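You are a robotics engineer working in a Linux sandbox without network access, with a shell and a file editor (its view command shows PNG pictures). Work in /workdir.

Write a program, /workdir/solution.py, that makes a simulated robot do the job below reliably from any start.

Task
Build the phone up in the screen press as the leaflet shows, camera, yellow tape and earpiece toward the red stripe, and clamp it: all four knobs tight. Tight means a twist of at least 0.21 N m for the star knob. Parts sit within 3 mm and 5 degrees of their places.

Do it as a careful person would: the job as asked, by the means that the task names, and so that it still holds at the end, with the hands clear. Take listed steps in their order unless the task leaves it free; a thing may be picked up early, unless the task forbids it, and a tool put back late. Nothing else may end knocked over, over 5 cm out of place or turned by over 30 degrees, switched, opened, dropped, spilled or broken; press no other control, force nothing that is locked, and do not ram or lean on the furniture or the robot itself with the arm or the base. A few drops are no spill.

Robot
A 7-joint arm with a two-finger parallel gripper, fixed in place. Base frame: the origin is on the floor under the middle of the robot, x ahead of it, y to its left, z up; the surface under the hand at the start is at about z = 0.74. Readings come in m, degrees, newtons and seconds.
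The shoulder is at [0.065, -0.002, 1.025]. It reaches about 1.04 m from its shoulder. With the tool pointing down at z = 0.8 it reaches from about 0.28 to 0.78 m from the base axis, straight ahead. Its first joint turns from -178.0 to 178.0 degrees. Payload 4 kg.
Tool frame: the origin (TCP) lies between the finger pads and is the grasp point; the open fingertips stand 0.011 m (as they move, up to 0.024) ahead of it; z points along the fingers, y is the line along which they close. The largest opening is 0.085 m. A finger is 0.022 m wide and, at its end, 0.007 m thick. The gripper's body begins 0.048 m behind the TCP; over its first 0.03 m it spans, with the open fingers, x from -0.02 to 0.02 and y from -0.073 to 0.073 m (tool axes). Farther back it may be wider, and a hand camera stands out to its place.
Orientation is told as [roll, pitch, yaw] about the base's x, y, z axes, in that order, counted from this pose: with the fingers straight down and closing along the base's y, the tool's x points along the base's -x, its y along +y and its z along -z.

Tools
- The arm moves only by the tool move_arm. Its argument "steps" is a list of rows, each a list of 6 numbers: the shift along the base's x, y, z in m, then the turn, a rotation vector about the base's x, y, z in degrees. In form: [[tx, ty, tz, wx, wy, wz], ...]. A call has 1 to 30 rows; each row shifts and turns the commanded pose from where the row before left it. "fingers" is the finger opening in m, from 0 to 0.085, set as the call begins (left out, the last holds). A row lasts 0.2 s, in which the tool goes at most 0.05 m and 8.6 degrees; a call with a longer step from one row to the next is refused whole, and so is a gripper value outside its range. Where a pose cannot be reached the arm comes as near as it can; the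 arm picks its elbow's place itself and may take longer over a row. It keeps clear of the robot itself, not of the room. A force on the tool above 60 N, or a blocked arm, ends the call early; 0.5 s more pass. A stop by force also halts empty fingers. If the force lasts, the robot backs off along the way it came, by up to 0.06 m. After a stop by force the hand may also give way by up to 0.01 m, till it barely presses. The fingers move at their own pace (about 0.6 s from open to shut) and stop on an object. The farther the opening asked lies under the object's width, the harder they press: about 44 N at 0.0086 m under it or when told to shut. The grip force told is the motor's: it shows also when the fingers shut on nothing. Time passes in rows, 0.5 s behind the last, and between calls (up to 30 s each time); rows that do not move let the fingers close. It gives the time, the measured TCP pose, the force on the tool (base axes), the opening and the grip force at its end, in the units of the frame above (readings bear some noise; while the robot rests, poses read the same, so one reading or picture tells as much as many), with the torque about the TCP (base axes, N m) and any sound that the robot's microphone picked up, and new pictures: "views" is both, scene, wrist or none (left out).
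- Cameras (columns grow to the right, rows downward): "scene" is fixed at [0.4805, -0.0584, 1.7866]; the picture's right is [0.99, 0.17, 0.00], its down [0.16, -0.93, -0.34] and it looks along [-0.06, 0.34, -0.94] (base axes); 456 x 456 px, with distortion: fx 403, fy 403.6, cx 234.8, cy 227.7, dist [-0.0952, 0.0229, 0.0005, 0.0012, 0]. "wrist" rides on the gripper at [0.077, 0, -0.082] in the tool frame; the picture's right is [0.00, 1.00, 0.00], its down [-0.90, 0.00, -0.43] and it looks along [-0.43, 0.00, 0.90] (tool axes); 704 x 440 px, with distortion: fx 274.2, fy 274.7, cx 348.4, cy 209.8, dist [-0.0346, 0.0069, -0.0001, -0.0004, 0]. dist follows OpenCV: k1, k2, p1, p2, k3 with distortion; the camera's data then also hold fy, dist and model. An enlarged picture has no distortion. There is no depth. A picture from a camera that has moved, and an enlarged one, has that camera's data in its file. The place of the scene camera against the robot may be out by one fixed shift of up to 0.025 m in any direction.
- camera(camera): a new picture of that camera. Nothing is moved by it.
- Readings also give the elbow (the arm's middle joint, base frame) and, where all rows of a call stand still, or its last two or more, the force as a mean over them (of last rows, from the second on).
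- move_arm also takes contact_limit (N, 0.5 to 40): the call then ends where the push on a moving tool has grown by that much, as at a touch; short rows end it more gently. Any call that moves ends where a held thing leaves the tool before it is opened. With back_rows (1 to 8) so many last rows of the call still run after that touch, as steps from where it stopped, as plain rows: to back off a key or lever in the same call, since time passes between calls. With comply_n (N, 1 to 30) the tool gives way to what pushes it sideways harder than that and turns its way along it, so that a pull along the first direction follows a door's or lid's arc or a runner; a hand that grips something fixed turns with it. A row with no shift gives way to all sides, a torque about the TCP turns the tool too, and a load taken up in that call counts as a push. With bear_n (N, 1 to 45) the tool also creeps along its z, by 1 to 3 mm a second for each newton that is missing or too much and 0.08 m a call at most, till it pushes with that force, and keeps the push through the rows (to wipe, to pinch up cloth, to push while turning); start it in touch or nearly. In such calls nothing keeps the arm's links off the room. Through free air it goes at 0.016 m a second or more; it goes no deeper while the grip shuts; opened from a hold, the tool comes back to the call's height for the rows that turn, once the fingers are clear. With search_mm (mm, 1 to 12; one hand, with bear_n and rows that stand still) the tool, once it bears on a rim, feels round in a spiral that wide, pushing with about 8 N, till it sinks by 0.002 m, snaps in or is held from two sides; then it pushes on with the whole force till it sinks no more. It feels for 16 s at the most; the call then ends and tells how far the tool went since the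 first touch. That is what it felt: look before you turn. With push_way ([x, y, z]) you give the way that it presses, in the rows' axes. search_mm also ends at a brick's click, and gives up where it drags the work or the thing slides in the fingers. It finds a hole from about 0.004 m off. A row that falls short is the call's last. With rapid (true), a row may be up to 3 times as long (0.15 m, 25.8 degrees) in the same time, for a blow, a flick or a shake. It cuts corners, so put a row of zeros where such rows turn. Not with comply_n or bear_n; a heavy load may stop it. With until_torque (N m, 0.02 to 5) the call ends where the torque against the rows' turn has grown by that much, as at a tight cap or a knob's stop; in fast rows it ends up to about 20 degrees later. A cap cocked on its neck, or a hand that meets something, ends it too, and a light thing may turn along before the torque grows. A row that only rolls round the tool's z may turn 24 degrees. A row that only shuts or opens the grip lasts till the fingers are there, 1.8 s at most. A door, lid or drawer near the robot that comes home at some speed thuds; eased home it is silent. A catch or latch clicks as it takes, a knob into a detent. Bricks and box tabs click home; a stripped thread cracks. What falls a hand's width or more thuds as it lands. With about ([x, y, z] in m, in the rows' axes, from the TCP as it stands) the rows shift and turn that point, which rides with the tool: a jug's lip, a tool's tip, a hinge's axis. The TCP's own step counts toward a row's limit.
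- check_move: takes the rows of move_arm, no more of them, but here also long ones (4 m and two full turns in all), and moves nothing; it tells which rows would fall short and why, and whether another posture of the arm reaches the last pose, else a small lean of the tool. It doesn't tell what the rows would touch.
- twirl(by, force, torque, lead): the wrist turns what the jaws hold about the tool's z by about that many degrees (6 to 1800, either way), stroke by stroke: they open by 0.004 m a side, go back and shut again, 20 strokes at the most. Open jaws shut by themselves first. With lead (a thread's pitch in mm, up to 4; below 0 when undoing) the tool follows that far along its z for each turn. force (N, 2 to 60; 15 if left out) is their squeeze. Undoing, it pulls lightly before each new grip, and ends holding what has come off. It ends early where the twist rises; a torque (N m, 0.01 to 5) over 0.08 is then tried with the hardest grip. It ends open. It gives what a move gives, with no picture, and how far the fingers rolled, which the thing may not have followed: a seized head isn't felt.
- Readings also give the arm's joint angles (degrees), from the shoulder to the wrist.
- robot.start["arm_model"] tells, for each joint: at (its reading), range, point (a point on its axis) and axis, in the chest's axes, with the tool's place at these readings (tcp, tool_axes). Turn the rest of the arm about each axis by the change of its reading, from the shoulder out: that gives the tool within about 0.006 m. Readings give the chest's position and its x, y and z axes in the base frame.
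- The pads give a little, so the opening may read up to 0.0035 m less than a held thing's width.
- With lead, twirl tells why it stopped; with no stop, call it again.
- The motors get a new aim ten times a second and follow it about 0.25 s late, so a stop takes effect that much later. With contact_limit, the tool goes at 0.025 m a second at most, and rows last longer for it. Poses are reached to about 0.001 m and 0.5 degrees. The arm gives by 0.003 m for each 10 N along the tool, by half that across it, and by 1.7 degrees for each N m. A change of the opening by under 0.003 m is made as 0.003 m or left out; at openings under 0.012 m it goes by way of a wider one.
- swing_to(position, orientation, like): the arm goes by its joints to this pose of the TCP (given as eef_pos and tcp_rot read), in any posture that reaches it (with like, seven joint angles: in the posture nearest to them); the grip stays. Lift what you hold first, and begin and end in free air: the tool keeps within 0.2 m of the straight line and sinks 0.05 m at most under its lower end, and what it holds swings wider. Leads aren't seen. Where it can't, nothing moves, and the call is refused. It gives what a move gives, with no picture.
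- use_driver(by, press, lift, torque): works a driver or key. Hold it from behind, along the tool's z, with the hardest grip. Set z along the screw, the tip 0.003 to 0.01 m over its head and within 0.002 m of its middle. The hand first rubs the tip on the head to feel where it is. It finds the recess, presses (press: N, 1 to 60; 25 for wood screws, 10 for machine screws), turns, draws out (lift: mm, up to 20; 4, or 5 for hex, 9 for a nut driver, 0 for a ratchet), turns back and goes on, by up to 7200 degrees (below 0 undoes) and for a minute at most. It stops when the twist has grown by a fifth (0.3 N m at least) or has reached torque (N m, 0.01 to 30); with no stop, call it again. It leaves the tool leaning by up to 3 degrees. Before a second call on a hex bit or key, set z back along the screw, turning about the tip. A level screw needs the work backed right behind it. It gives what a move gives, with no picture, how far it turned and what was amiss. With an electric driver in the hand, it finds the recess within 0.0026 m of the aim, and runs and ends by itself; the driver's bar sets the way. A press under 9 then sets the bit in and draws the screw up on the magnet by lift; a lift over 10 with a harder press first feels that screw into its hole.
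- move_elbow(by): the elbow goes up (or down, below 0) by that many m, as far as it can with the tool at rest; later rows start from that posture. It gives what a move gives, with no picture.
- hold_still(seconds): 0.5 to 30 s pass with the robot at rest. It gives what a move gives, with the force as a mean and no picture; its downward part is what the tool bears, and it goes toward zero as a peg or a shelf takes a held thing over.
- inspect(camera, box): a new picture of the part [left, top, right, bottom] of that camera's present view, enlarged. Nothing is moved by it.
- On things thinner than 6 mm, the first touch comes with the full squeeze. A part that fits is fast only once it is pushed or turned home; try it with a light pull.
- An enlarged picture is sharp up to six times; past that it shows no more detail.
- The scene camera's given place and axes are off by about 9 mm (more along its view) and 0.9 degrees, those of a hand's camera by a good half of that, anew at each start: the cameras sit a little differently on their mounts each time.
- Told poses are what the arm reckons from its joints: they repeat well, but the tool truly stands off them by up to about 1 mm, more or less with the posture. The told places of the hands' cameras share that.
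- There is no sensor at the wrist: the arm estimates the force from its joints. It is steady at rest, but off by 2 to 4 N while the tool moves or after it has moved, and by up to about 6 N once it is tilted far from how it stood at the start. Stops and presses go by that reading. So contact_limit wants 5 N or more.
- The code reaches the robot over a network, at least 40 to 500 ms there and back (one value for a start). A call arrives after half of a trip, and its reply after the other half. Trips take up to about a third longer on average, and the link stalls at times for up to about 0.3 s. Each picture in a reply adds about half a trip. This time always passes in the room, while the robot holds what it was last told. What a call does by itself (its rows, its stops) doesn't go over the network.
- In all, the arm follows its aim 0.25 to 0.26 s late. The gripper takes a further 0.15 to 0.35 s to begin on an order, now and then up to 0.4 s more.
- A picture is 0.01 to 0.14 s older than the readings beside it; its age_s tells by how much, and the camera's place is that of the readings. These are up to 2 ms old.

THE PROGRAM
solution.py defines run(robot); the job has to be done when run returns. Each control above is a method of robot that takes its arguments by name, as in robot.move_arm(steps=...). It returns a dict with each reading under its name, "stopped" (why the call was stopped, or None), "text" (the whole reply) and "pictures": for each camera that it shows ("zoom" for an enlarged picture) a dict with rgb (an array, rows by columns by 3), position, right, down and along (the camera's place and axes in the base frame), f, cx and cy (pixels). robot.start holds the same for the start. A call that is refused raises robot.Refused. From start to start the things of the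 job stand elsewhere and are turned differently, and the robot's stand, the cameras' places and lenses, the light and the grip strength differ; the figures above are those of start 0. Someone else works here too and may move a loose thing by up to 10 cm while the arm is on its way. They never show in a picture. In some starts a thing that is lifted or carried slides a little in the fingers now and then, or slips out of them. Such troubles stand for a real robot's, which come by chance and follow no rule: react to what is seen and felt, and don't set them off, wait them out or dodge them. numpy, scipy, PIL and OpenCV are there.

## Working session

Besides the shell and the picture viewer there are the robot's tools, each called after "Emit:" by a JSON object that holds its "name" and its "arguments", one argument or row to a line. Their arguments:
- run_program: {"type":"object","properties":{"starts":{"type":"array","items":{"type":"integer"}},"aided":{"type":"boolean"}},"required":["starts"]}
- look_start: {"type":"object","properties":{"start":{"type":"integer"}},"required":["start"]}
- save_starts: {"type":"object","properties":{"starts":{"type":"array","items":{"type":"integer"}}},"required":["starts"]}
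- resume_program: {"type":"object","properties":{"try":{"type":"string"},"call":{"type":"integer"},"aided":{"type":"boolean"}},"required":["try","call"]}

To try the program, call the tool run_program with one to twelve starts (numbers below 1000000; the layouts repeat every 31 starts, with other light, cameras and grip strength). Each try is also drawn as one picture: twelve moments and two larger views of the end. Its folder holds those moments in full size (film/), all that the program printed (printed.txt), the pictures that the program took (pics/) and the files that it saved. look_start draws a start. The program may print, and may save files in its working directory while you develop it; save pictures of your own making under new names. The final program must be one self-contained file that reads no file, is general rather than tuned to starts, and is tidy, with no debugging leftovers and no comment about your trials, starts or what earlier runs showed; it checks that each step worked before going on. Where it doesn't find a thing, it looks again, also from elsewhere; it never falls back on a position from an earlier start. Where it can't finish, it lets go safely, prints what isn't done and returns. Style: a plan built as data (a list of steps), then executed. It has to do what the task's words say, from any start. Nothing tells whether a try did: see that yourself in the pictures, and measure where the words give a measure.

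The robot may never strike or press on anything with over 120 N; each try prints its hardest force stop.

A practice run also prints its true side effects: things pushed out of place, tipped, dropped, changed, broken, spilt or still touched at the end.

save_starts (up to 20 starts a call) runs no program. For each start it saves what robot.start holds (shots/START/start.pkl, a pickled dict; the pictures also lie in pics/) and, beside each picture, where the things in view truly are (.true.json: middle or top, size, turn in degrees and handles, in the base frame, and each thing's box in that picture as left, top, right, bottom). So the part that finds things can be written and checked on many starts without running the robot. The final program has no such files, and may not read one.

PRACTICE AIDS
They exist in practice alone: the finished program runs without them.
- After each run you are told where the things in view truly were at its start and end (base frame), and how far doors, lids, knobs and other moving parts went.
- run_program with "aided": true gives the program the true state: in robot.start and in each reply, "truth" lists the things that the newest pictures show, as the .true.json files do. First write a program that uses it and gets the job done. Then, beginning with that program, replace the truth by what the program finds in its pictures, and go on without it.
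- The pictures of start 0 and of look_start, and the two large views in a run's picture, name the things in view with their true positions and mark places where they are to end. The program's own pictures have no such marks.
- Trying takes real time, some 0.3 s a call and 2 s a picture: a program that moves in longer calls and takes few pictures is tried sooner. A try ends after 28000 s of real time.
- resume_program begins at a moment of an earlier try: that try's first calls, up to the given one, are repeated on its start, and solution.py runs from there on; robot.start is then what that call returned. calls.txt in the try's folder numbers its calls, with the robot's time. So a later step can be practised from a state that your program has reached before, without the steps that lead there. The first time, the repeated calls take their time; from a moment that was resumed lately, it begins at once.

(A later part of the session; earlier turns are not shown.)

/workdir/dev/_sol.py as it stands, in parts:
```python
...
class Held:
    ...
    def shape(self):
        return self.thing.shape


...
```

```bash
cd /workdir; cat src/65_move.py src/70_find.py src/45_recognise.py
```

```text
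# ---------------------------------------------------------------- getting about and looking

OPEN = 0.085


class Scout:
    """Takes the hand about the bench without touching anything, and measures with its camera."""

    def __init__(self, robot):
        self.arm = Arm(robot)
        self.bench = Bench(self.arm.chain.shoulder)
        self.held = None

    def outward(self, point):
        return unit((point - self.bench.shoulder) * [1, 1, 0])

    def hull(self):
        """Points on the hand and on what it holds, in the tool's frame."""
        points = [hand_skin(self.arm.opening)]
        if self.held:
            points.append(apply(self.held.T, part_skin(self.held.shape)))
        return np.vstack(points)

    def aloft(self, azimuth, out=0.52):
        """A pose high over the bench, with the wrist in the middle of its range."""
        return pose(turn(Z, azimuth - 90) @ DOWN,
                    self.bench.shoulder * [1, 1, 0] + turn(Z, azimuth) @ [out, 0, self.bench.level + 0.3])

    def travel(self, goal):
        """Swing to a pose, by the lowest route that is clear and passes over any part that is not listed."""
        arm, chain = self.arm, self.arm.chain
        points, obstacles = self.hull(), self.bench.firm() + self.bench.movable()

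        def room(T):
            at = apply(T, points)
            return np.array([clearance(at, obstacles), at[:, 2].min() - self.bench.level])

        ends = [(T, room(T) - 3 * MM) for T in (arm.T, goal)]

        def clear(a, b, widening):
            for T in map(chain.forward, chain.way(a, b, 2.5)):
                needs = [near + widening * apart(T, end)[0] for end, near in ends]
                if (room(T) < np.min(needs + [[14 * MM, 45 * MM]], 0)).any():
                    return False
            return True

        def raised(T, by):
            options = (shifted(T, by * (Z - back * self.outward(T[:3, 3]))) for back in (0, 0.5, 1, 2))
            return next((T for T in options if chain.posture(T) is not None), T)

        routes, turned = [[]], pose(goal[:3, :3], arm.T[:3, 3])
        for by in (0.03, 0.06, 0.1, 0.15):
            start, middle, end = (raised(T, by) for T in (arm.T, turned, goal))
            routes += [[end], [start], [start, end], [middle], [middle, end], [start, middle, end]]
        hubs = [self.aloft(heading(self.outward(T[:3, 3])), 0.45) for T in (arm.T, goal)]
        routes += [hubs, [raised(arm.T, 0.08)] + hubs + [raised(goal, 0.08)]]
        for widening, route in product((np.array([0.3, 0.5]), np.array([0.03, 0.2])), routes):
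            postures = [chain.posture(T) for T in route + [goal]]
            if all(q is not None for q in postures) and all(
                    clear(a, b, widening) for a, b in zip([arm.joints] + postures, postures)):
                for T, joints in zip(route + [goal], postures):
                    if not arm.swing(T, joints):
                        raise Trouble('the arm was stopped on its way')
                return
        raise Blocked('no clear way for the arm')

    def spread(self):
        """Open the hand wide, so that the fingers hide little."""
        if self.arm.opening < OPEN - 5 * MM:
            self.arm.fingers(OPEN)

    def look_at(self, target, distances, earlier=(), leans=(0, 20, 35)):
        """Go where the empty hand sees the target, from another side than the earlier views did."""
        arm, out = self.arm, self.outward(target)
        options = []
        for distance, lean, yaw in product(distances, leans, range(-180, 180, 20)):
            T = arm.looking(target, distance, turn(np.cross(out, Z), lean) @ turn(Z, heading(out) + yaw) @ DOWN)
            joints = arm.chain.posture(T, 2)
            if joints is not None:
                eye = (T @ arm.camera)[:3, 3]
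                spread = min([angle(eye - target, view.eye - target) for view in earlier] + [48])
                cost = (np.abs(joints - arm.joints).max() / 25 + abs(lean) / 4 + (distance - distances[0]) * 100
                        + max(angle(eye - target, Z) - 35, 0) / 2 - spread / 2)
                options.append((cost, len(options), T, eye))
        points, obstacles = np.vstack([hand_skin(0.02), hand_skin(OPEN)]), self.bench.firm() + self.bench.movable()
        tall = placed(LEAFLET, self.bench.fixtures[LEAFLET]) if LEAFLET in self.bench.fixtures else []
        for _, _, T, eye in sorted(options):
            hidden = any(solid.hides(apply(inv(at), eye), apply(inv(at), [target])).any() for solid, at in tall)
            if not hidden and clearance(apply(T, points), obstacles) > 15 * MM:
                self.travel(T)
                return self.spread()
        raise Blocked('no place to look from')

    def sweep(self, out=0.52):
        """Pictures from above, to both sides for as far as the table goes."""
        first, views = 18 * round(heading(self.outward(self.arm.T[:3, 3])) / 18), []
        for step in (18, -18):
            for azimuth in np.arange(first + min(step, 0), np.sign(step) * 91, step):
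                self.travel(self.aloft(azimuth, out))
                self.spread()
                views.append(self.arm.picture())
                ahead = apply(flat(*self.bench.shoulder[:2], self.bench.level, azimuth - 8 + step / 2),
                              [(r, y, 0) for r in np.arange(0.4, 0.8, 0.02) for y in (-0.02, 0, 0.02)])
                seen = views[-1].sample(paints(views[-1])[..., 0], views[-1].project(ahead)[None])
                if seen.mean() < 0.03 and abs(azimuth - first) > 20:
                    break
        return views

    def calibrate(self):
        """Find the camera's true place on the hand, and the press's, from pictures of the press."""
        arm, bench = self.arm, self.bench
        views, found = [], []
        for leans in ((0, 10, 20),) * 4 + ((25, 30, 15),) * 2 + ((-20, -10, 15),):
            self.look_at(bench.press[:3, 3], (0.26, 0.3), views, leans)
            views.append(arm.zoom(apply(bench.press, PRESS.points), 0.02))
            starts = (shifted(bench.press, depth * MM * views[-1].T[:3, 2]) for depth in (-14, -7, 0, 7, 14))
            result = best_of(locate(PRESS, T, views[-1:], 24, belief(T, (15, 15, 8), (1, 1, 3))) for T in starts)
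            if result.score > 0.75:
                found.append(match(PRESS, result.T, views[-1], 0.6 * MM))
        if len(found) < 4:
            raise Trouble('the press is not seen well enough')

        def errors(d):
            for view in views:
                view.T = view.told @ nudged(arm.mount, d[:6])
            press = nudged(bench.press, d[6:])
            level = press[2, :2] / np.radians(0.01)
            return np.r_[np.concatenate([m.errors(press) * m.weights for m in found]) / (0.3 * MM), level,
                         d[:3] / (5 * MM), d[3:6] / np.radians(0.6)]

        d = least_squares(errors, np.zeros(12), loss='soft_l1', x_scale=MM).x
        arm.mount, bench.fixtures[PRESS] = nudged(arm.mount, d[:6]), levelled(nudged(bench.press, d[6:]))
        bench.level = bench.press[2, 3] - PRESS_HEIGHT * MM

    def survey(self):
        """Find the fixtures and the parts."""
        arm, bench, views = self.arm, self.bench, []
        for out in (0.52, 0.62, 0.42):
            views += self.sweep(out)
            bench.outline, bench.fixtures = None, {}
            bench.find_fixtures(views)
            if PRESS in bench.fixtures:
                break
        else:
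            raise Trouble('the press is not in sight')
        self.calibrate()
        arm.reconcile()
        for view in views:
            view.T = view.told @ arm.mount
        bench.fixtures = {PRESS: bench.press}
        bench.find_fixtures(views)
        bench.find_parts(views)


class Finder(Scout):
    """Finds a part and measures how it lies."""

    def close_up(self, thing, border=0.006):
        if thing.shape in SMALL_PARTS:
            return self.arm.zoom(thing.middle + rect(-22, 22, -22, 22, 0), 0)
        return self.arm.zoom(apply(thing.T, thing.shape.points), border)

    def find(self, shape):
        """A loose part of this shape, measured."""
        bench, sweeps = self.bench, [0.52, 0.64, 0.42]
        while True:
            things = [thing for thing in bench.loose if thing.shape is shape]
            if things:
                hand = self.arm.T[:3, 3]
                thing = min(things, key=lambda each: each.doubt + 0.3 * each.tries + gap(each.middle, hand) / 4)
                if self.examine(thing):
                    return thing
            elif sweeps:
                views = self.sweep(sweeps.pop(0))
                bench.find_parts(views)
                if shape in SMALL_PARTS:
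                    bench.find_strays(shape, views)
            else:
                raise Hopeless('the part is nowhere in sight')

    def examine(self, thing):
        """Measure a part, or else strike it off the list; tells whether it is there."""
        try:
            if self.examine_small(thing) if thing.shape in SMALL_PARTS else self.examine_flat(thing):
                return True
        except Blocked as trouble:
            print(f'looking for a part: {trouble}')
        if thing in self.bench.loose:
            self.bench.loose.remove(thing)
            self.bench.duds.append((thing.shape, thing.middle))
        return False

    def examine_small(self, thing):
        """Measure a small part and its close neighbours; tells whether it is there."""
        bench, views = self.bench, {thing: []}
        for count in range(1, 5):
            self.look_at(thing.middle, (0.17, 0.21), views[thing])
            if count == 1:
                bench.refresh([self.arm.picture()], thing.middle)
                if thing not in bench.loose:
                    return False
                views.update({other: [] for other in bench.loose
                              if other.rough and gap(other.middle, thing.middle) < 0.05})
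            for each in views:
                views[each].append(self.close_up(each))
            if count > 1 and self.identify(thing, views[thing], 0.06 if count < 4 else 0):
                for other in list(views)[1:]:
                    self.identify(other, views[other], 0.03)
                return True
        return False

    def identify(self, thing, views, lead):
        """Set a small part's pose from its pictures, if they leave no doubt of it."""
        bench, shape = self.bench, thing.shape
        result, ahead = recognise(shape, views, thing.middle, bench.ground, bench.bodies(thing))
        if result.score < 0.6 or ahead < lead:
            return False
        T, rest = result.T, rest_of(shape, result.T)[0]
        if apart(T, rest)[1] < 5:
            foot = lowest(shape, rest)
            rest = shifted(rest, Z * np.clip(bench.ground(foot) - foot[2], -1.5 * MM, 1.5 * MM))
            prior = belief(rest, (2, 2, 0.03), (0.05, 0.05, 5))
            T = fit(shape, rest, views, (1, 0.5), prior, bench.bodies(thing), 0.5).T
        thing.T, thing.measured = canonical(shape, T), True
        return True

    def examine_flat(self, thing):
        """Look for a flat part where its colours show, where it was last and around there; tells if it is seen."""
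        bench, last = self.bench, thing.T
        self.look_at(thing.middle, (0.22, 0.26))
        found = bench.find_flat(thing.shape, *bench.chart([self.arm.picture()], thing.middle, 0.19), thing)
        places = [(last, 0.04)] + [(shifted(last, bench.press[:3, :3] @ way), 0.04) for way in circle(0, 0, 52, 0, 6)]
        if found:
            places.insert(thing.measured, (found.T, 0.02))
        for number, (place, border) in enumerate(places):
            thing.T, views = place, []
            for count in range(1, 5 if number < 2 else 4):
                if number or count > 1:
                    self.look_at(thing.middle, (0.19, 0.23), views)
                views.append(self.close_up(thing, border))
                T = self.place_flat(thing, views, 0.7 if count < 3 else 0.55) if count > 1 else None
                if T is not None:
                    thing.T, thing.measured = self.laid(thing.shape, T, views, bench.bodies(thing)), True
                    return True
        thing.T = last
        return False

    def place_flat(self, thing, views, needed):
        """A flat part's pose in its pictures, or None. It lies level as a rule, but may have fallen askew."""
        bench, shape, others, firm = self.bench, thing.shape, self.bench.bodies(thing), self.bench.firm(thing)
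        twins = [other.middle for other in bench.built + bench.loose if other.shape is shape and other is not thing]

        def guess(height, yaw):
            return flat(*thing.middle[:2], bench.level + height * MM, yaw_of(thing.T) + yaw)

        def worth(result):
            taken = any(np.linalg.norm(apply(result.T, shape.middle) - twin) < 8 * MM for twin in twins)
            return 0 if taken or clearance(apply(result.T, part_skin(shape)), firm) < -4.5 * MM else result.trust

        starts = [guess(height, yaw) for height in (REST_HEIGHT, WOOD_HEIGHT, 0) for yaw in (0, 180)]
        fits = [locate(shape, T, views, 8, belief(T, (6, 6, 3), (3, 3, 6)), others, (-3, 0, 3))
                for T in starts + [thing.T] * thing.measured]
        levels = [(bench.ground(thing.middle + way) - bench.level) / MM for way in circle(0, 0, 40, 0, 8)]
        for lie in lies(shape):
            if max(map(worth, fits)) < 0.72:
                askew = product(np.arange(min(levels), max(levels) + 25, 8), range(-24, 25, 3))
                fits += hunt(shape, [guess(height, yaw) @ lie for height, yaw in askew], views, 30, others)
        best = max(fits, key=worth)
        return best.T if worth(best) > needed else None

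    def laid(self, shape, T, views, others):
        """A flat part's pose, made level and set on its support where it is close to that."""
        level = min((self.bench.level + height * MM for height in (REST_HEIGHT, WOOD_HEIGHT, 0)),
                    key=lambda z: abs(z - T[2, 3]))
        if angle(T[:3, 2], Z) > 2 or abs(level - T[2, 3]) > 1.5 * MM:
            return T
        T = flat(*T[:2, 3], level, heading(T[:3, 0]))
        return fit(shape, T, views, (1, 0.5), belief(T, (2, 2, 0.03), (0.02, 0.02, 3)), others, 0.5).T


# ---------------------------------------------------------------- how a small part lies

SMALL_PAINTS = {STOP: ('blue',), KNOB: ('plain', 'yellow'), SPACER: ('yellow',)}
SPINS = {STOP: np.arange(0, 360, 12), KNOB: np.arange(0, 60, 10), SPACER: [0]}

# The ways in which a part rests on a level top: which of its directions is up, and how
# many times, as a rule, it must be set down anew before it can be built in.
RESTS = {
    STOP: [((0, 0, 1), 0), ((-0.48, -0.48, 0.735), 0.3), ((-0.58, 0, 0.815), 0.1), ((0, -0.58, 0.815), 0.1),
           ((1, 0, 0), 1), ((0, 1, 0), 1), ((-1, -1, 0), 1), ((0, 0, -1), 2)],
    KNOB: [((0, 0, 1), 0), ((0, 0, -1), 2), ((0.77, 0, 0.64), 1), ((0.68, 0.39, 0.62), 1),
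           ((1, 0, 0), 1), ((0.87, 0.5, 0), 1)],
    SPACER: [((0, 0, 1), 0), ((0, 0, -1), 0), ((1, 0, 0), 1)],
    BAR: [((0, 0, 1), 0), ((0, 0, -1), 0), ((1, 0, 0), 1)]}
CENTRES = {STOP: (2.1, 2.1, 5.8), KNOB: (0, 0, 12), SPACER: (0, 0, 5), BAR: (0, 0, 5)}


def directions(count):
    """Evenly spread directions."""
    k = np.arange(count) + 0.5
    z, a = 1 - 2 * k / count, k * np.pi * (3 - np.sqrt(5))
    return np.vstack([Z, -Z, np.c_[np.sqrt(1 - z * z) * np.cos(a), np.sqrt(1 - z * z) * np.sin(a), z]])


@lru_cache(maxsize=None)
def attitudes(shape):
    """Evenly spread attitudes of a shape."""
    spins = np.array([turn(Z, spin) for spin in SPINS[shape]])
    return np.vstack([aligning(Z, axis) @ spins for axis in directions(300)])


@lru_cache(maxsize=None)
def set_downs(shape):
    """Directions to have up as a part is let go.

    Each comes with the set-downs still needed, how far it tumbles, and how far off a worse outcome is.
    """
    first = ups = np.array([turn(Y, roll) @ Z for roll in range(0, 360, 2)]) if shape is BAR else directions(1000)
    corners = shape.points - np.array(CENTRES[shape]) * MM
    for _ in range(300):
        feet = corners[(ups @ corners.T).argmin(1)]
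        ups = unit(ups + 0.01 * unit(feet - (feet * ups).sum(1)[:, None] * ups))
    counts = np.array([rest_of(shape, pose(aligning(up, Z)))[1] for up in ups])
    result = []
    for k in np.r_[0, 1:len(first):2]:
        away = np.degrees(np.arccos(np.clip(first @ first[k], -1, 1)))
        count = counts[away < 14].max()
        result.append((first[k], count, angle(first[k], ups[k]), away[counts > count + 0.45].min(initial=90)))
    return result


def patch(shape, view, near, others):
    """The mask of the part's paint about a place in a picture, or None."""
    shares = paints(view, 1.5)
    mask = sum(shares[..., PAINTS.index(paint)] for paint in SMALL_PAINTS[shape]) > 0.5
    scale = view.scale(near)
    if shape is KNOB:
        mask &= shares[..., PAINTS.index('table')] < 0.9
        grey = view.cover([(solid, T) for solid, T in others
                           if solid.tint != 'red' and solid not in TRAY.solids + RACK.solids])
        mask &= ~grey | (shares[..., PAINTS.index('dim')] + shares[..., PAINTS.index('yellow')] > 0.5)
        mask &= ~view.cover([(solid, T) for solid, T in others if solid.tint in ('dark', 'yellow')])
    mask &= ~view.cover(view.hand)
    mask = cv2.morphologyEx(np.uint8(mask), cv2.MORPH_CLOSE, disc(2.5 * MM * scale))
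    mask = cv2.morphologyEx(mask, cv2.MORPH_OPEN, disc((6 if shape is KNOB else 2.5) * MM * scale))
    _, labels, stats, middles = cv2.connectedComponentsWithStats(mask)
    areas = stats[:, 4] / (scale * MM) ** 2
    off = np.linalg.norm(middles - view.project(near), axis=1) / scale
    fitting = [k for k in range(1, len(areas)) if areas[k] > 70 and off[k] < 0.022]
    return labels == min(fitting, key=lambda k: off[k]) if fitting else None


def outline_fit(shape, views, masks, near, turns):
    """For each attitude, the pose whose outlines come closest to the masks; the closest first."""
    normals, limits = [], []
    for view, mask in zip(views, masks):
        rays = view.rays(cv2.convexHull(cv2.findNonZero(np.uint8(mask))))
        sight = unit(rays.mean(0))
        side = aligning(Z, sight) @ circle(0, 0, 1 / MM, 0, 20).T
        slopes = ((rays / (rays @ sight)[:, None]) @ side).max(0)
        normals.append(unit(side.T - slopes[:, None] * sight))
        limits.append(normals[-1] @ (view.eye - near))
    normals, limits = np.vstack(normals), np.concatenate(limits)
    corners = np.float32(shape.points[ConvexHull(shape.points).vertices] - shape.middle)
    gaps = limits - np.vstack([(np.float32(normals @ some) @ corners.T).max(2)
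                               for some in np.array_split(turns, 1 + len(turns) // 300)])
    places = gaps @ normals @ np.linalg.inv(normals.T @ normals + 0.02 * np.eye(3))
    misfit = np.abs(gaps - places @ normals.T).mean(1)
    return [pose(turns[k], near + places[k] - turns[k] @ shape.middle) for k in np.argsort(misfit)[:400]]


def unlike(shape, poses, count, degrees):
    """The first few poses that differ from each other."""
    chosen = []
    for T in poses:
        gaps = (angle(T[:3, 2], other[:3, 2]) if shape is SPACER else apart(T, other)[1] for other in chosen)
        if len(chosen) < count and min(gaps, default=180) > degrees:
            chosen.append(T)
    return chosen


def lowest(shape, T):
    points = apply(T, shape.points)
    return points[points[:, 2].argmin()]


def rest_of(shape, T):
    """The pose nearest to T in which the part would rest, and its count of set-downs."""
    ups = [(unit(up), count) for up, count in RESTS[shape]]
    if shape is not STOP:
        ups[2:] = [(unit(np.r_[T[2, :2], 0]), 1)]
    up, count = max(ups, key=lambda rest: rest[0] @ T[2, :3])
    R, middle = aligning(T[:3, :3] @ up, Z) @ T[:3, :3], apply(T, shape.middle)
    return pose(R, middle - R @ shape.middle), count


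def lies(shape):
    """The ways in which a flat part may lie on a level top, as poses about the spot under its middle."""
    turns = [turn(Y, roll) for roll in (0, 90, 45, -45)] if shape is BAR else [turn(Z, 0), turn(Z, 180)]
    return [pose(R, -np.r_[R[:2] @ shape.middle, (shape.points @ R[2]).min()]) for R in turns]


def canonical(shape, T):
    """A spacer looks the same either way up and at any spin: give it its z up and its y level."""
    if shape is not SPACER:
        return T
    R = turn(Z, heading(T[:3, 2] * np.sign(T[2, 2]))) @ turn(Y, min(angle(T[:3, 2], Z), angle(T[:3, 2], -Z)))
    return pose(R, apply(T, shape.middle) - R @ shape.middle)


def likeness(shape, T, views, masks):
    """How well a pose explains the masks and the paints in them, from 0 to 1."""
    shares = []
    for view, mask in zip(views, masks):
        cover = view.cover(placed(shape, T))
        shares.append((cover & mask).sum() / (cover | mask).sum())
        if shape is KNOB:
            star, hub = view.cover(placed(shape, T)[:-1]), view.cover(placed(shape, T)[-1:])
            hub &= True if T[:3, 2] @ (view.eye - apply(T, [0, 0, 8.2 * MM])) < 0 else ~star
            brass = mask & (paints(view, 1.5)[..., PAINTS.index('yellow')] > 0.5)
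            shares[-1] -= 0.5 * (brass ^ hub).sum() / cover.sum()
    return np.mean(shares)


def recognise(shape, views, near, ground, others):
    """The best fit of a small part to enlarged pictures, and its lead over the other ways to lie."""
    seen = [(view, patch(shape, view, near, others)) for view in views]
    seen = [(view, mask) for view, mask in seen if mask is not None]
    if len(seen) < 2:
        return Fit(np.eye(4), 0.0), 0.0
    views, masks = zip(*seen)

    def worth(result):
        foot = lowest(shape, result.T)
        afloat = max(abs(foot[2] - ground(foot)) / MM - 2, 0)
        afloat += 1.5 * (ground(foot) > ground(apply(result.T, shape.middle)))
        return (result.score + likeness(shape, result.T, views, masks)) / 2 - min(0.04 * afloat, 0.2)

    resting, thorough = [], len(views) > 2
    for up, _ in RESTS[shape]:
        turns = np.array([turn(Z, yaw) @ aligning(unit(up), Z) for yaw in range(0, 360, 3)])
        if shape is not STOP and abs(up[2]) == 1:
            turns = turns[:20 if shape is KNOB else 1]
        guesses = unlike(shape, outline_fit(shape, views, masks, near, turns), 10 if shape is KNOB else 2, 7)
        guesses += [pose(R, near - R @ shape.middle) for R in turns[::4] if thorough]
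        for T, level in product(guesses, {ground(near + 8 * MM * way) for way in (X, -X, Y, -Y)}):
            T = shifted(T, Z * (level - lowest(shape, T)[2]))
            resting.append(slide(shape, T, views, 18 if thorough else 7, others))
    resting = sorted(resting, key=lambda result: -result.score)[:30]
    resting.sort(key=lambda result: -result.score - 0.5 * likeness(shape, result.T, views, masks))
    starts = [result.T for result in resting[:8 if thorough else 4]]
    starts += [fit(shape, T, views, (4, 2), belief(T, (6, 6, 6), (40, 40, 40)), others, 0.1).T
               for T in unlike(shape, outline_fit(shape, views, masks, near, attitudes(shape)), 4, 28)]
    fine = [fit(shape, T, views, (1.5, 1, 0.7, 0.4), belief(T, (4, 4, 4), (15, 15, 15)), others, 0.4) for T in starts]
    best, *rest = sorted((Fit(result.T, worth(result)) for result in fine), key=lambda f: -f.score)
    widest = 150 if shape is SPACER else 181
    rivals = [other.score for other in rest if 30 < angle(other.T[:3, 2], best.T[:3, 2]) < widest]
    return best, best.score - max(rivals, default=0)
```

```bash
cd /workdir; tail -120 runs/068_start25/calls.txt | cut -c1-170; ls runs/068_start25/pics | grep png | sort -n | tail -50 | tr '\n' ' '
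```

```text
1014 1919.3 s camera
1015 1921.3 s swing_to
1016 1922.7 s hold_still
1017 1922.9 s camera
1018 1924.8 s swing_to
1019 1926.1 s hold_still
1020 1926.3 s camera
1021 1928.2 s swing_to
1022 1929.6 s hold_still
1023 1929.8 s camera
1024 1931.8 s swing_to
1025 1933.1 s hold_still
1026 1933.3 s camera
1027 1935.3 s swing_to
1028 1936.7 s hold_still
1029 1937.0 s camera
1030 1939.1 s swing_to
1031 1940.4 s hold_still
1032 1940.7 s camera
1033 1948.2 s swing_to
1034 1949.6 s hold_still
1035 1949.8 s camera
1036 1951.7 s swing_to
1037 1953.3 s hold_still
1038 1953.5 s camera
1039 1967.1 s swing_to
1040 1968.5 s hold_still
1041 1968.8 s camera
1042 1969.2 s inspect
1043 1977.4 s swing_to
1044 1978.7 s hold_still
1045 1979.0 s inspect
1046 1984.2 s swing_to
1047 1985.6 s hold_still
1048 1985.8 s inspect
1049 1998.3 s swing_to
1050 1999.7 s hold_still
1051 2000.0 s inspect
1052 2022.1 s swing_to
1053 2023.5 s hold_still
1054 2023.7 s camera
1055 2026.4 s swing_to
1056 2027.7 s hold_still
1057 2028.0 s camera
1058 2029.9 s swing_to
1059 2031.3 s hold_still
1060 2031.5 s camera
1061 2033.5 s swing_to
1062 2034.8 s hold_still
1063 2035.1 s camera
1064 2040.1 s swing_to
1065 2041.4 s hold_still
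1066 2041.7 s camera
1067 2043.6 s swing_to
1068 2045.0 s hold_still
1069 2045.2 s camera
1070 2047.1 s swing_to
1071 2048.4 s hold_still
1072 2048.7 s camera
1073 2050.6 s swing_to
1074 2051.9 s hold_still
1075 2052.2 s camera
1076 2054.1 s swing_to
1077 2055.4 s hold_still
1078 2055.7 s camera
1079 2065.5 s swing_to
1080 2066.8 s hold_still
1081 2067.0 s camera
1082 2067.4 s inspect
1083 2074.7 s swing_to
1084 2076.0 s hold_still
1085 2076.3 s inspect
1086 2080.5 s swing_to
1087 2081.8 s hold_still
1088 2082.1 s inspect
1089 2084.3 s swing_to
1090 2085.6 s hold_still
1091 2085.9 s inspect
1092 2095.4 s swing_to
1093 2096.8 s hold_still
1094 2097.0 s camera
1095 2099.1 s swing_to
1096 2100.4 s hold_still
1097 2100.7 s camera
1098 2103.3 s swing_to
1099 2104.6 s hold_still
1100 2104.8 s camera
1101 2106.7 s swing_to
1102 2108.1 s hold_still
1103 2108.4 s camera
1104 2110.4 s swing_to
1105 2111.7 s hold_still
1106 2111.9 s camera
1107 2113.8 s swing_to
1108 2115.2 s hold_still
1109 2115.4 s camera
1110 2118.2 s swing_to
1111 2119.5 s hold_still
1112 2119.8 s camera
1113 2126.4 s swing_to
1114 2127.8 s hold_still
1115 2128.0 s camera
1116 2129.9 s swing_to
1117 2131.3 s hold_still
1118 2131.5 s camera
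1119 2148.3 s swing_to
1120 2149.4 s swing_to
1121 2150.8 s hold_still
1122 2151.0 s camera
1123 2151.4 s inspect
1124 2161.3 s swing_to
1125 2162.7 s hold_still
1126 2162.9 s inspect
1127 2167.3 s swing_to
1128 2168.7 s hold_still
1129 2168.9 s inspect
1130 2175.4 s swing_to
1131 2176.7 s hold_still
1132 2176.9 s inspect
1133 2183.4 s swing_to
1050_zoom.png 1054_zoom.png 1061_zoom.png 1062_zoom.png 1067_zoom.png 1068_zoom.png 1071_wrist.png 1074_wrist.png 1077_wrist.png 1080_wrist.png 1083_wrist.png 1086_wrist.png 1089_wrist.png 1092_wrist.png 1095_wrist.png 1098_wrist.png 1101_wrist.png 1104_wrist.png 1105_zoom.png 1109_zoom.png 1112_zoom.png 1115_zoom.png 1118_wrist.png 1121_wrist.png 1124_wrist.png 1127_wrist.png 1130_wrist.png 1133_wrist.png 1136_wrist.png 1139_wrist.png 1142_wrist.png 1145_wrist.png 1146_zoom.png 1149_zoom.png 1153_zoom.png 1156_zoom.png 1159_wrist.png 1162_wrist.png 1165_wrist.png 1168_wrist.png 1171_wrist.png 1174_wrist.png 1177_wrist.png 1180_wrist.png 1183_wrist.png 1187_wrist.png 1188_zoom.png 1191_zoom.png 1194_zoom.png 1197_zoom.png 
```

```bash
cd /workdir; cat > dev/mont.py <<'EOF'
import sys, cv2, numpy as np
run=sys.argv[1]; names=sys.argv[2:]
ims=[]
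for n in names:
    import glob
    f=glob.glob(f'/workdir/runs/{run}*/pics/{n}_*.png')
    f=[x for x in f]
    im=cv2.imread(sorted(f)[0]); s=400/im.shape[0]; im=cv2.resize(im,None,fx=s,fy=s)
    cv2.putText(im,n,(5,20),0,0.7,(0,0,255),2); ims.append(im)
rows=[];row=[];w=0
for im in ims:
    if w+im.shape[1]>1700: rows.append(row);row=[];w=0
    row.append(im);w+=im.shape[1]
rows.append(row)
rows=[np.hstack(r) for r in rows]; W=max(r.shape[1] for r in rows)
cv2.imwrite('/workdir/dev/m.png',np.vstack([np.pad(r,((0,0),(0,W-r.shape[1]),(0,0))) for r in rows]))
EOF
python3 dev/mont.py 068_start25 1104 1105 1109 1112 1115 1145 1146 1149 1153 1156 1187 1188 1191 1194
```

```text
(no output)
```

View /workdir/dev/m.png

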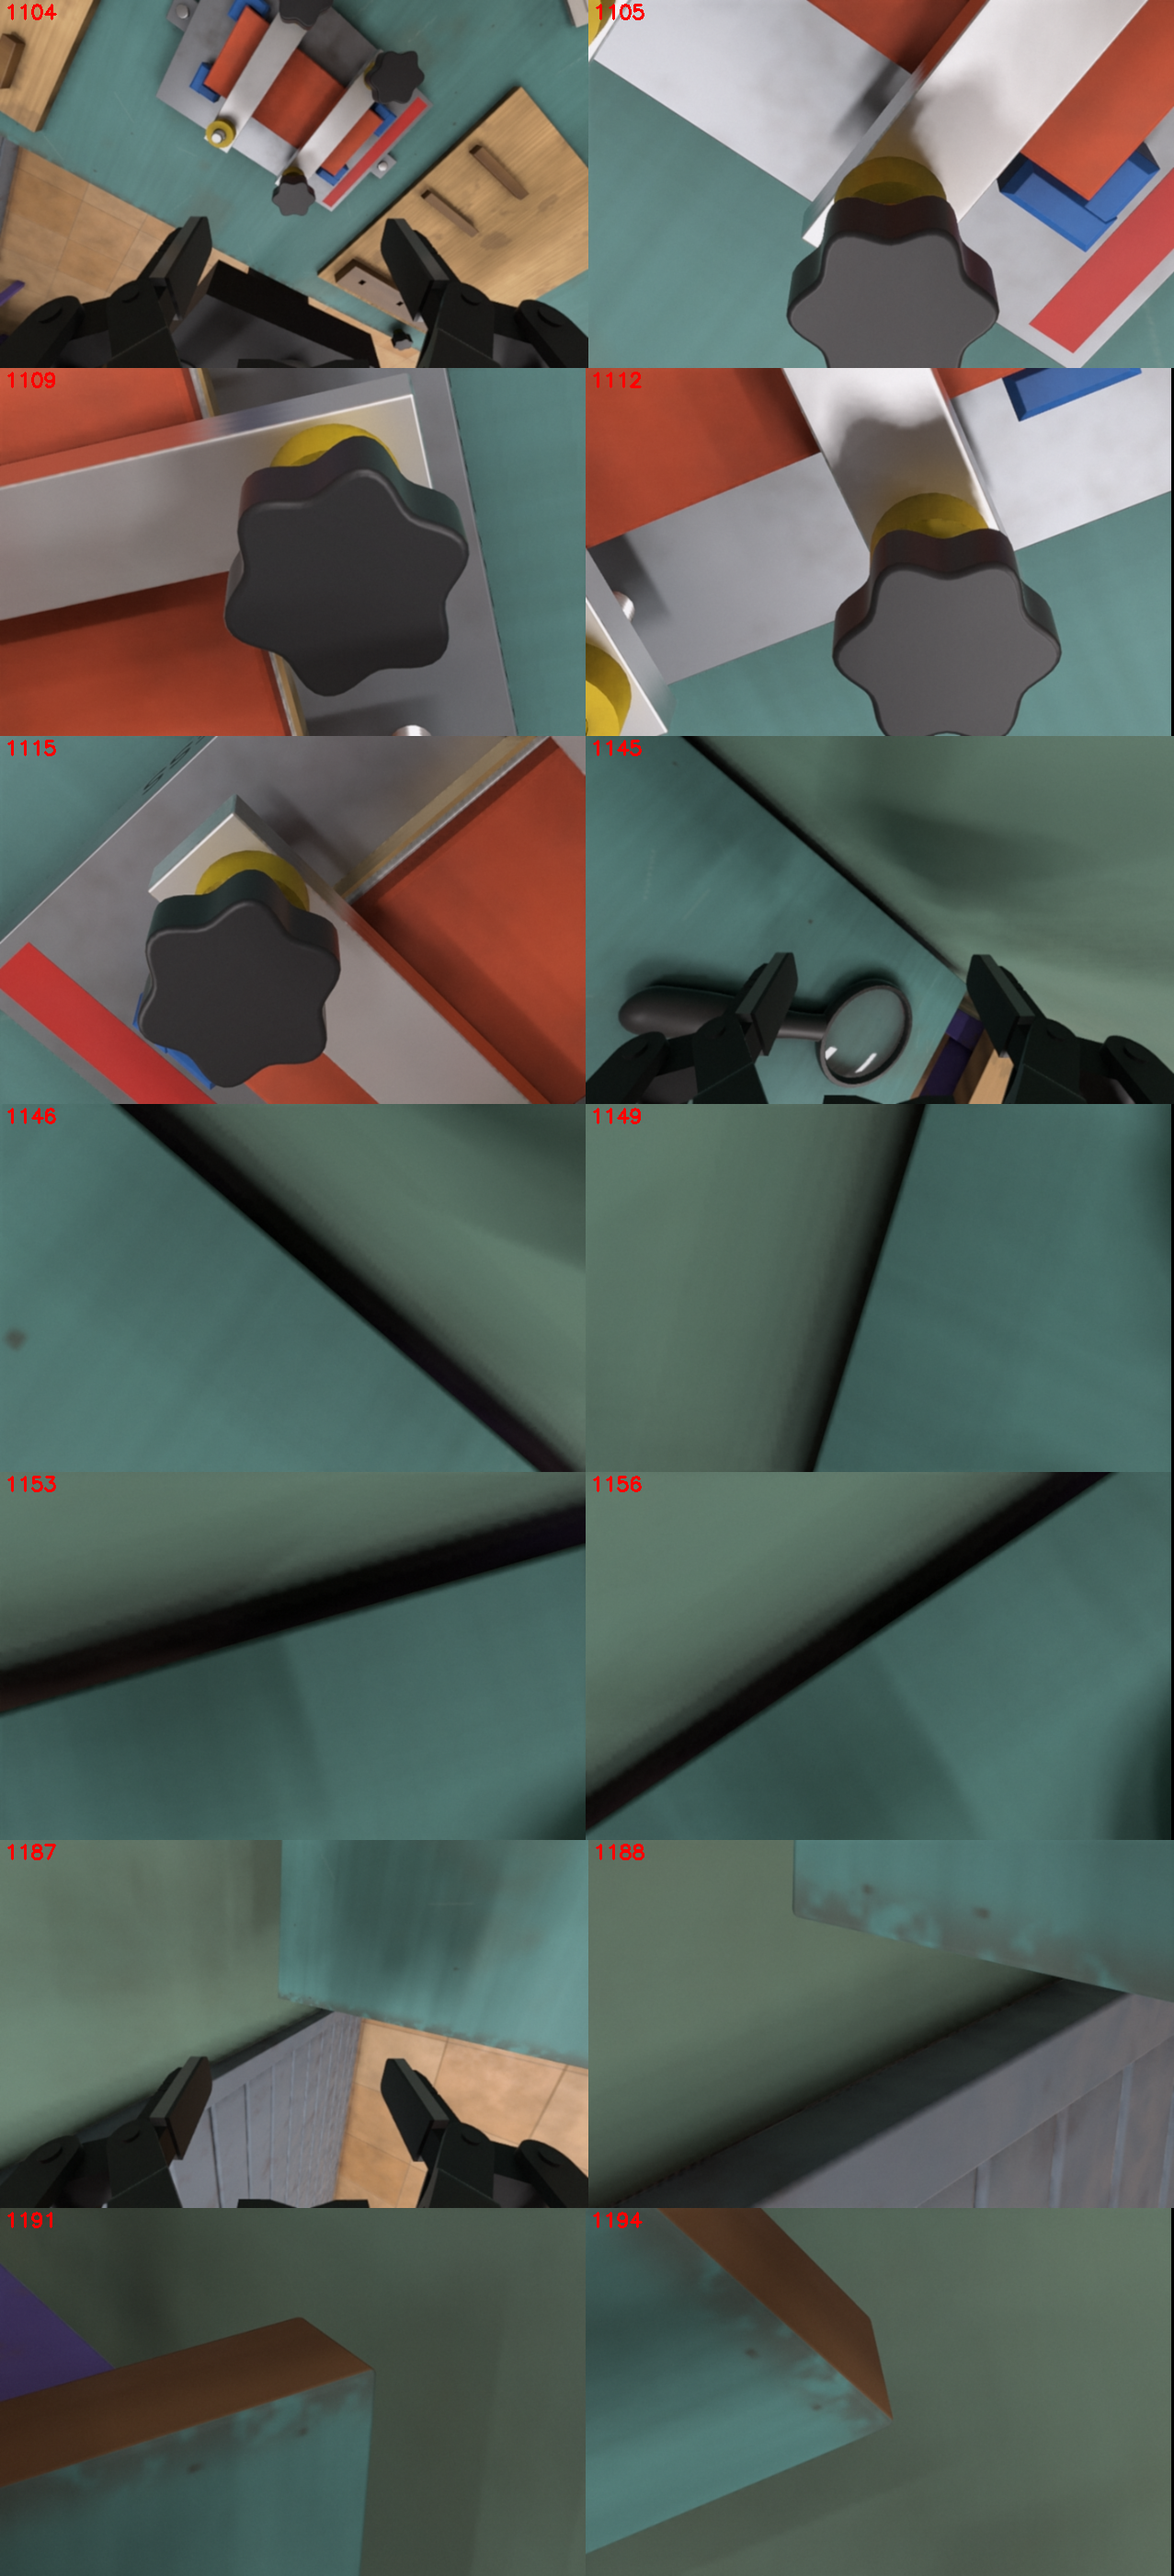

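```bash
cd /workdir; python3 dev/mont.py 068_start25 1159 1162 1165 1168 1171 1174 1177 1180; ls runs/068_start25/; cat runs/068_start25/pics/1165_wrist.json
```

```text
calls.txt
film
film.png
pics
printed.txt
solution.py
{"position": [0.4361, 0.2028, 1.1225], "right": [0.9505, 0.3107, -0.0027], "down": [0.2811, -0.8562, 0.4333], "along": [0.1323, -0.4127, -0.9012], "f": 274.2, "cx": 348.4, "cy": 209.8, "fy": 274.7, "dist": [-0.0346, 0.0069, -0.0001, -0.0004, 0], "model": "radial", "age_s": 0.021}
```

View /workdir/dev/m.png

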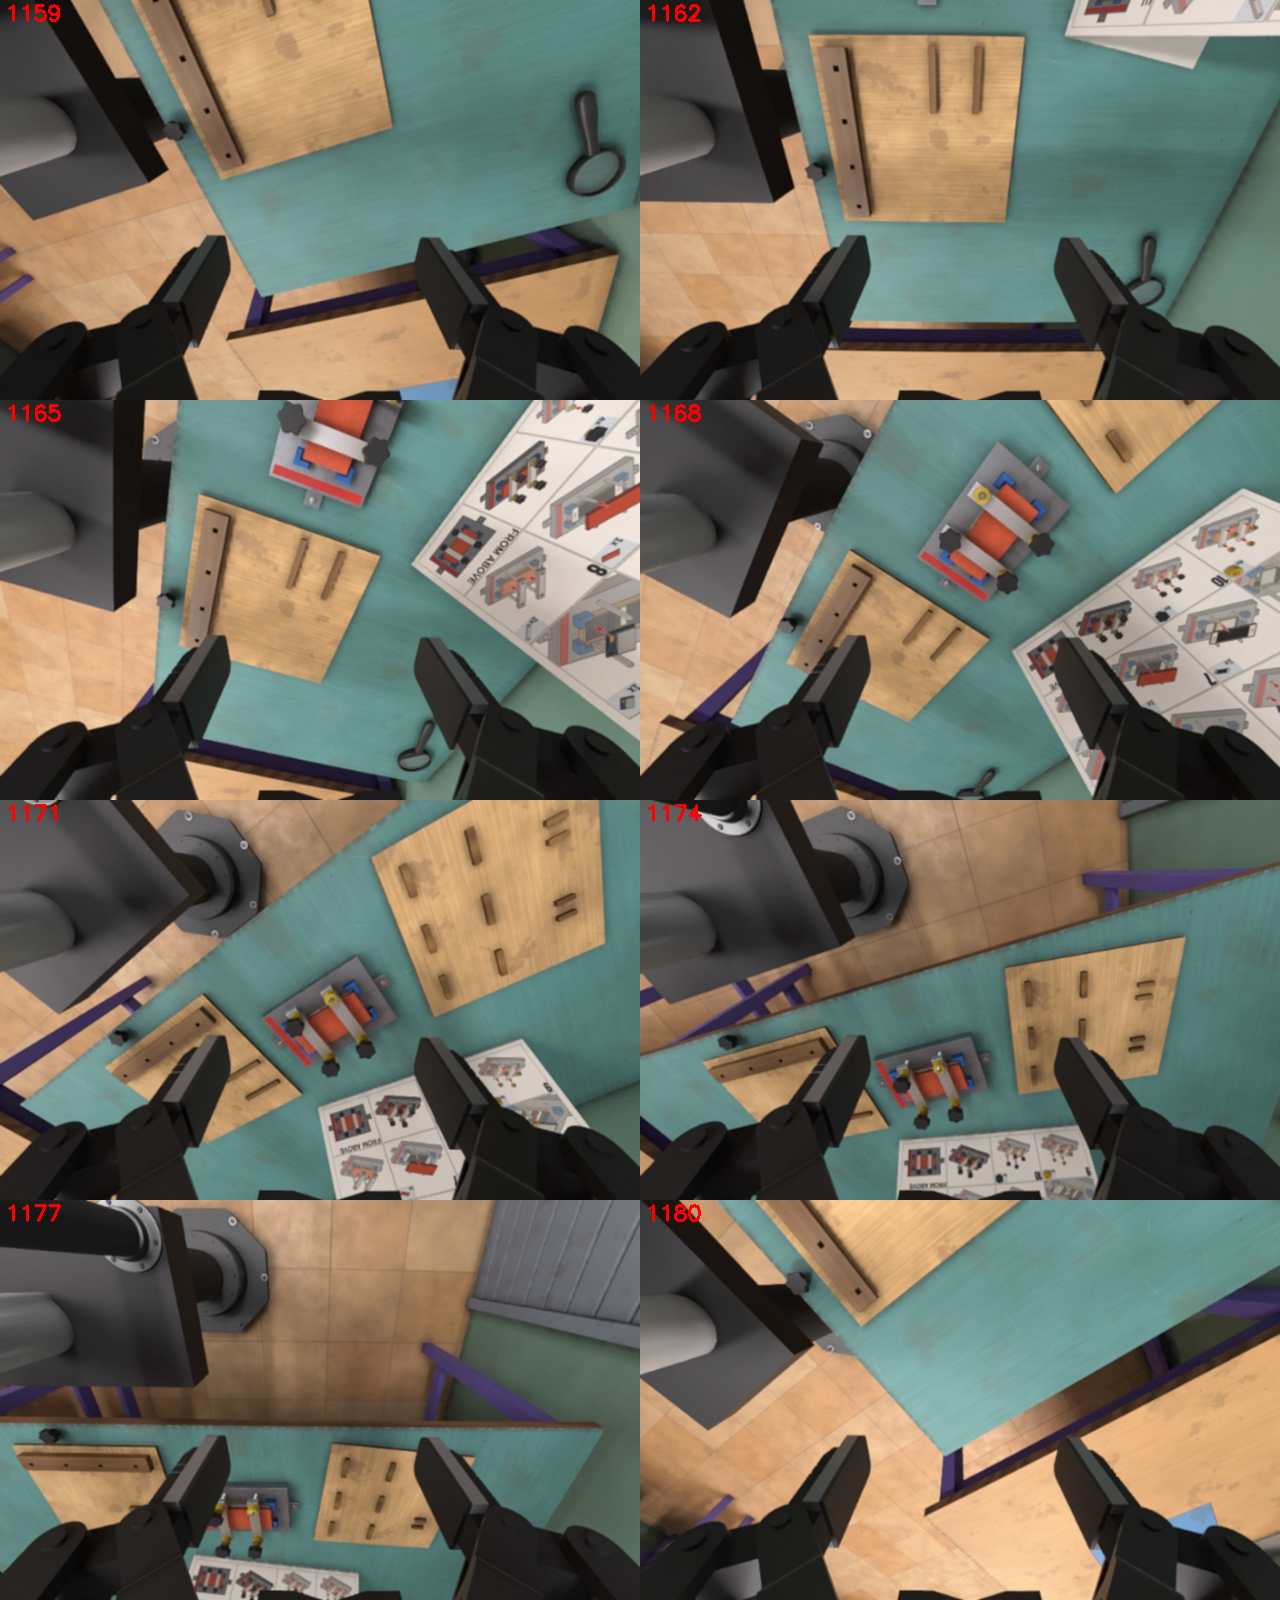

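```bash
cd /workdir; cat dev/off.py dev/sv.py dev/rec.py dev/t4.py
```

```text
import sys,time; sys.path.insert(0,'/workdir/dev')
from viz import *
S=load('89'); np.set_printoptions(suppress=True,precision=1,linewidth=170)
nm=lambda sh:[n for n in dir(S) if getattr(S,n) is sh][0]
def get(r): return run_of(sorted(glob.glob('/workdir/runs/%s*'%r))[0])
class Rob:
    def __init__(s,start): s.start=start
def worker(L,E,k):
    w=S.Worker(Rob(E['start'])); b=bench_of(S,L[k]['bench']); b.shoulder=w.bench.shoulder; b.spots=E['bench']['spots']; w.bench=b
    a=w.arm; a.mount,a.offset,a.camera=E['mount'],E['offset'],E['camera']
    return w
def at_call(w,E,c):
    o=[r for r in E['reads'] if r[0]<=c][-1][3]; w.arm.note(dict(o,stopped=None)); w.arm.aim=w.arm.T
def show(T): return '%s yaw %.1f tilt %.1f'%(np.round(T[:3,3]*1000,1),S.heading(T[:3,0]),S.angle(T[:3,2],S.Z))
def step_of(sh): return [s for s in S.PLAN if getattr(s,'shape',None) is sh][0]
"""offline survey: sv.py 'gain spec' starts...   spec = r,g,b linear gains applied on the sRGB values"""
import sys; sys.path.insert(0,'dev')
from off import *
import json,copy
def truth(n):
    out=[]
    for m in (n,n%31,n%31+31,n%31+62,n%31+93):
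        for f in glob.glob('shots/%d/pics/*.true.json'%m):
            for t in json.load(open(f))['things']:
                if 'centre' in t and not any(t['name']==o['name'] and np.hypot(*(np.array(t['centre'])-o['centre'])[:2])<0.004 for o in out): out.append(t)
        if out: return out
KIND={'housing':'HOUSING','board':'BOARD','battery':'BATTERY','phone screen':'SCREEN','pad':'PAD','stop':'STOP','knob':'KNOB','spacer':'SPACER',' bar':'BAR'}
def survey(n,g=None,draw=False):
    D=pickle.load(open('dev/sweeps/%d.pkl'%n,'rb')); L=D['L']
    st=D['start']['pictures']['wrist']['rgb']
    f=(lambda im:im) if g is None else (lambda im:np.clip(im*np.array(g),0,255).astype('u1'))
    for l in L: l['pic']['rgb']=f(cv2.imdecode(l['png'],1)); l['start_rgb']=f(st)
    vs=views_of(S,L); b=S.Bench(S.Chain(D['start']).shoulder); msg=[]
    try: b.find_fixtures(vs)
    except S.Trouble as e: return ['T '+str(e)]
    ref=D['bench']
    if S.PRESS not in b.fixtures: return ['no press']
    if ref:
        d=S.apart(b.press,ref['fixtures']['PRESS'])
        if d[0]>0.02 or d[1]>4: msg.append('press off %.0f mm %.0f deg'%(d[0]*1e3,d[1]))
        vs=views_of(S,L,D['mount']); b.level=ref['level']; b.fixtures={S.PRESS:ref['fixtures']['PRESS']}; b.find_fixtures(vs)
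        for k,T in ref['fixtures'].items():
            sh=getattr(S,k)
            if sh not in b.fixtures: msg.append('no '+k)
            else:
                d=S.apart(b.fixtures[sh],T)
                if d[0]>0.006 or d[1]>2: msg.append('%s off %.0f mm %.0f deg'%(k,d[0]*1e3,d[1]))
    if len(b.fixtures)<4: msg.append('fixtures %s'%[nm(s) for s in b.fixtures])
    b.find_parts(vs)
    tr=truth(n); have=list(b.loose)
    for t in tr or []:
        k=next((v for a,v in KIND.items() if a in t['name']),None)
        if not k or 'press' in t['name'].replace('pressure',''): continue
        c=[h for h in have if nm(h.shape)==k and S.gap(h.middle,t['centre'])<0.025]
        if c: have.remove(min(c,key=lambda h:S.gap(h.middle,t['centre'])))
        else: msg.append('miss %s %s'%(k,t['centre'][:2]))
    msg+=['short %s %d'%(nm(s),b.missing(s)) for s in list(S.FLAT_PARTS)+list(S.SMALL_PARTS) if b.missing(s)]
    if ref:
        for h in have:
            if not any(k==nm(h.shape) and S.gap(h.middle,S.Thing(h.shape,T,m).middle)<0.02 for k,T,m in ref['loose']): msg.append('new %s %s'%(nm(h.shape),np.round(h.middle[:2]*1e3)))
    if draw: cv2.imwrite('dev/m.png',paint(S,S.Chart(vs,np.r_[.4,0.2,0.754],0.7,0.0015))[...,::-1])
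    return msg
if __name__=='__main__':
    ns=list(map(int,sys.argv[2:])) or sorted(int(os.path.basename(f)[:-4]) for f in glob.glob('dev/sweeps/*.pkl'))
    g=None if sys.argv[1]=='-' else list(map(float,sys.argv[1].split(',')))
    for n in ns: print(n,sys.argv[1],survey(n,g,len(ns)==1),flush=True)
import pickle,time as _time,os as _os
LOG=[]
TAG=['']
NAMES={id(v):k for k,v in list(globals().items()) if isinstance(v,Shape)}
np.set_printoptions(suppress=True,precision=2,linewidth=170)
def show(T): return '%s yaw %.1f tilt %.1f'%(np.round(T[:3,3]*1000,1),heading(T[:3,0]),angle(T[:3,2],Z))
def sd(A,B):
    d=difference(inv(B)@A,np.eye(4)); return '%s %s'%(np.round(d[:3]*1000,2),np.round(np.degrees(d[3:]),1))
def dump_bench(b):
    th=lambda t:(NAMES[id(t.shape)],t.T,t.measured)
    return dict(level=b.level,outline=b.outline,fixtures={NAMES[id(k)]:v for k,v in b.fixtures.items()},loose=[th(t) for t in b.loose],built=[th(t) for t in b.built],spots=b.spots)
def save(**extra):
    pickle.dump(LOG,open('log.pkl','wb')); pickle.dump(dict(extra,reads=READS,start=W[0].arm.robot.start),open('extra.pkl','wb'))
W=[None]
_view=Arm.view
def _logged(self,picture):
    v=_view(self,picture); w=W[0]; ok,enc=cv2.imencode('.png',picture['rgb'])
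    LOG.append(dict(pic=dict(picture,rgb=None),png=enc,T=self.T,opening=self.opening,mount=self.mount,tag=TAG[0],t=self.reading['t'],call=CALLS[0],
                    bench=w and dict(dump_bench(w.bench),spots=None),held=w and w.held and (NAMES[id(w.held.shape)],w.held.T)))
    v.n=len(LOG)-1; return v
Arm.view=_logged
CALLS=[0]
READS=[]
class Spy:
    def __init__(s,r): s.r=r; s.start=r.start; s.Refused=r.Refused; s.truth=None
    def __getattr__(s,n):
        def call(**k):
            try: o=getattr(s.r,n)(**k)
            except s.Refused as e: print('   REFUSED',n,e); raise
            finally: CALLS[0]+=1
            READS.append((CALLS[0],n,k,{a:b for a,b in o.items() if a!='pictures'}))
            if o.get('truth'): s.truth=o['truth']
            if n=='twirl' or o.get('stopped') or k.get('bear_n') or 'sound' in o:
                print('   #%d'%CALLS[0],n,{a:b for a,b in k.items() if a not in ('steps','position','orientation','like')},'->',o.get('stopped'),np.array(o['eef_pos'])*1e3,'F',o['wrist_force'],'M',o['wrist_torque'],'op %.1f'%(o['opening']*1e3),o.get('sound',''),{a:b for a,b in o.items() if a in ('fingers rolled','strokes')} or '')
            return o
        return call
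def _wrap(cls,name,after=None):
    f=getattr(cls,name)
    def g(self,*a,**k):
        old=TAG[0]; TAG[0]=name; pre=(W[0].held.T.copy() if W[0].held else None)
        try: r=f(self,*a,**k)
        finally: TAG[0]=old
        if after: print(' %s #%d p%d'%(name,CALLS[0],len(LOG)-1),after(self,a,r,pre))
        return r
    setattr(cls,name,g)
LAST=[None]
_fit=fit
def fit(*a,**k):
    LAST[0]=_fit(*a,**k); return LAST[0]
def _nm(t): return NAMES[id(t.shape)]
_wrap(Worker,'sweep'); _wrap(Worker,'calibrate',lambda s,a,r,p:show(s.bench.press))
_wrap(Worker,'examine_small',lambda s,a,r,p:'%s %s %s'%(_nm(a[0]),r,show(a[0].T)))
_wrap(Worker,'examine_flat',lambda s,a,r,p:'%s %s %s %.2f'%(_nm(a[0]),r,show(a[0].T),LAST[0].score))
_wrap(Chooser,'choose',lambda s,a,m,p:'none' if not m else 'w%.0f+%.0f %.0f>%.0f %s'%(m.width*1e3,m.play*1e3,angle((s.thing.T@m.grip)[:3,2],-Z),angle((m.goal@m.grip)[:3,2],-Z),'seat' if m.final else 'down '+show(m.goal)))
_wrap(Worker,'pick',lambda s,a,r,p:'op %.1f grip %.0f'%(s.arm.opening*1e3,s.arm.reading['gripper_force']))
def _rg(s,a,r,p):
    d=np.r_[(apply(s.held.T,s.held.shape.middle)-apply(p,s.held.shape.middle))*1e3,np.degrees(difference(s.held.T,p)[3:])]
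    return '%s%.2f %s'%('SLID ' if abs(d[2])>0.8 or abs(d[4])>2 else '',r.score,d)
_wrap(Worker,'regard',_rg)
_wrap(Worker,'sight',lambda s,a,r,p:'%.2f %s'%(LAST[0].score,sd(r,a[0].T)))
_wrap(Worker,'measure',lambda s,a,r,p:'%.2f high %.1f %s'%(r.score,(apply(r.T,a[0].shape.points)[:,2]-apply(a[2],a[0].shape.points)[:,2]).max()*1e3,sd(r.T,a[2])))
_wrap(Worker,'inspect',lambda s,a,r,p:'%s'%r)
_wrap(Worker,'coax',lambda s,a,r,p:''); _wrap(Worker,'dislodge',lambda s,a,r,p:''); _wrap(Worker,'put_back',lambda s,a,r,p:''); _wrap(Worker,'look_after',lambda s,a,r,p:'')
_wrap(Arm,'settle',lambda s,a,r,p:'%.2f'%(s.misses(a[0])*1e3))
_let=Worker.let_go
def _let_go(self,*a,**k):
    print(' let_go #%d'%CALLS[0],show(inv(self.bench.press)@self.arm.T@self.held.T),'F',self.arm.reading['wrist_force']); return _let(self,*a,**k)
Worker.let_go=_let_go
_wrap(Worker,'lower',lambda s,a,r,p:'short %.1f lag %s F %s'%(r*1e3,(s.arm.T[:3,3]-s.arm.aim[:3,3])*1e3,s.arm.reading['wrist_force']))


_run=run
_W=Worker.__init__
def _init(self,robot):
    _W(self,robot); W[0]=self
Worker.__init__=_init
def run(robot):
    t0=_time.time()
    try:
        _run(Spy(robot))
    except Exception:
        import traceback; print('CRASH',traceback.format_exc())
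    finally:
        w=W[0]
        print('t',w.arm.reading['t'],'real',_time.time()-t0,'cpu',_time.process_time())
        save(bench=dump_bench(w.bench),mount=w.arm.mount,offset=w.arm.offset,camera=w.arm.camera)
        print('\n'*3000)
```

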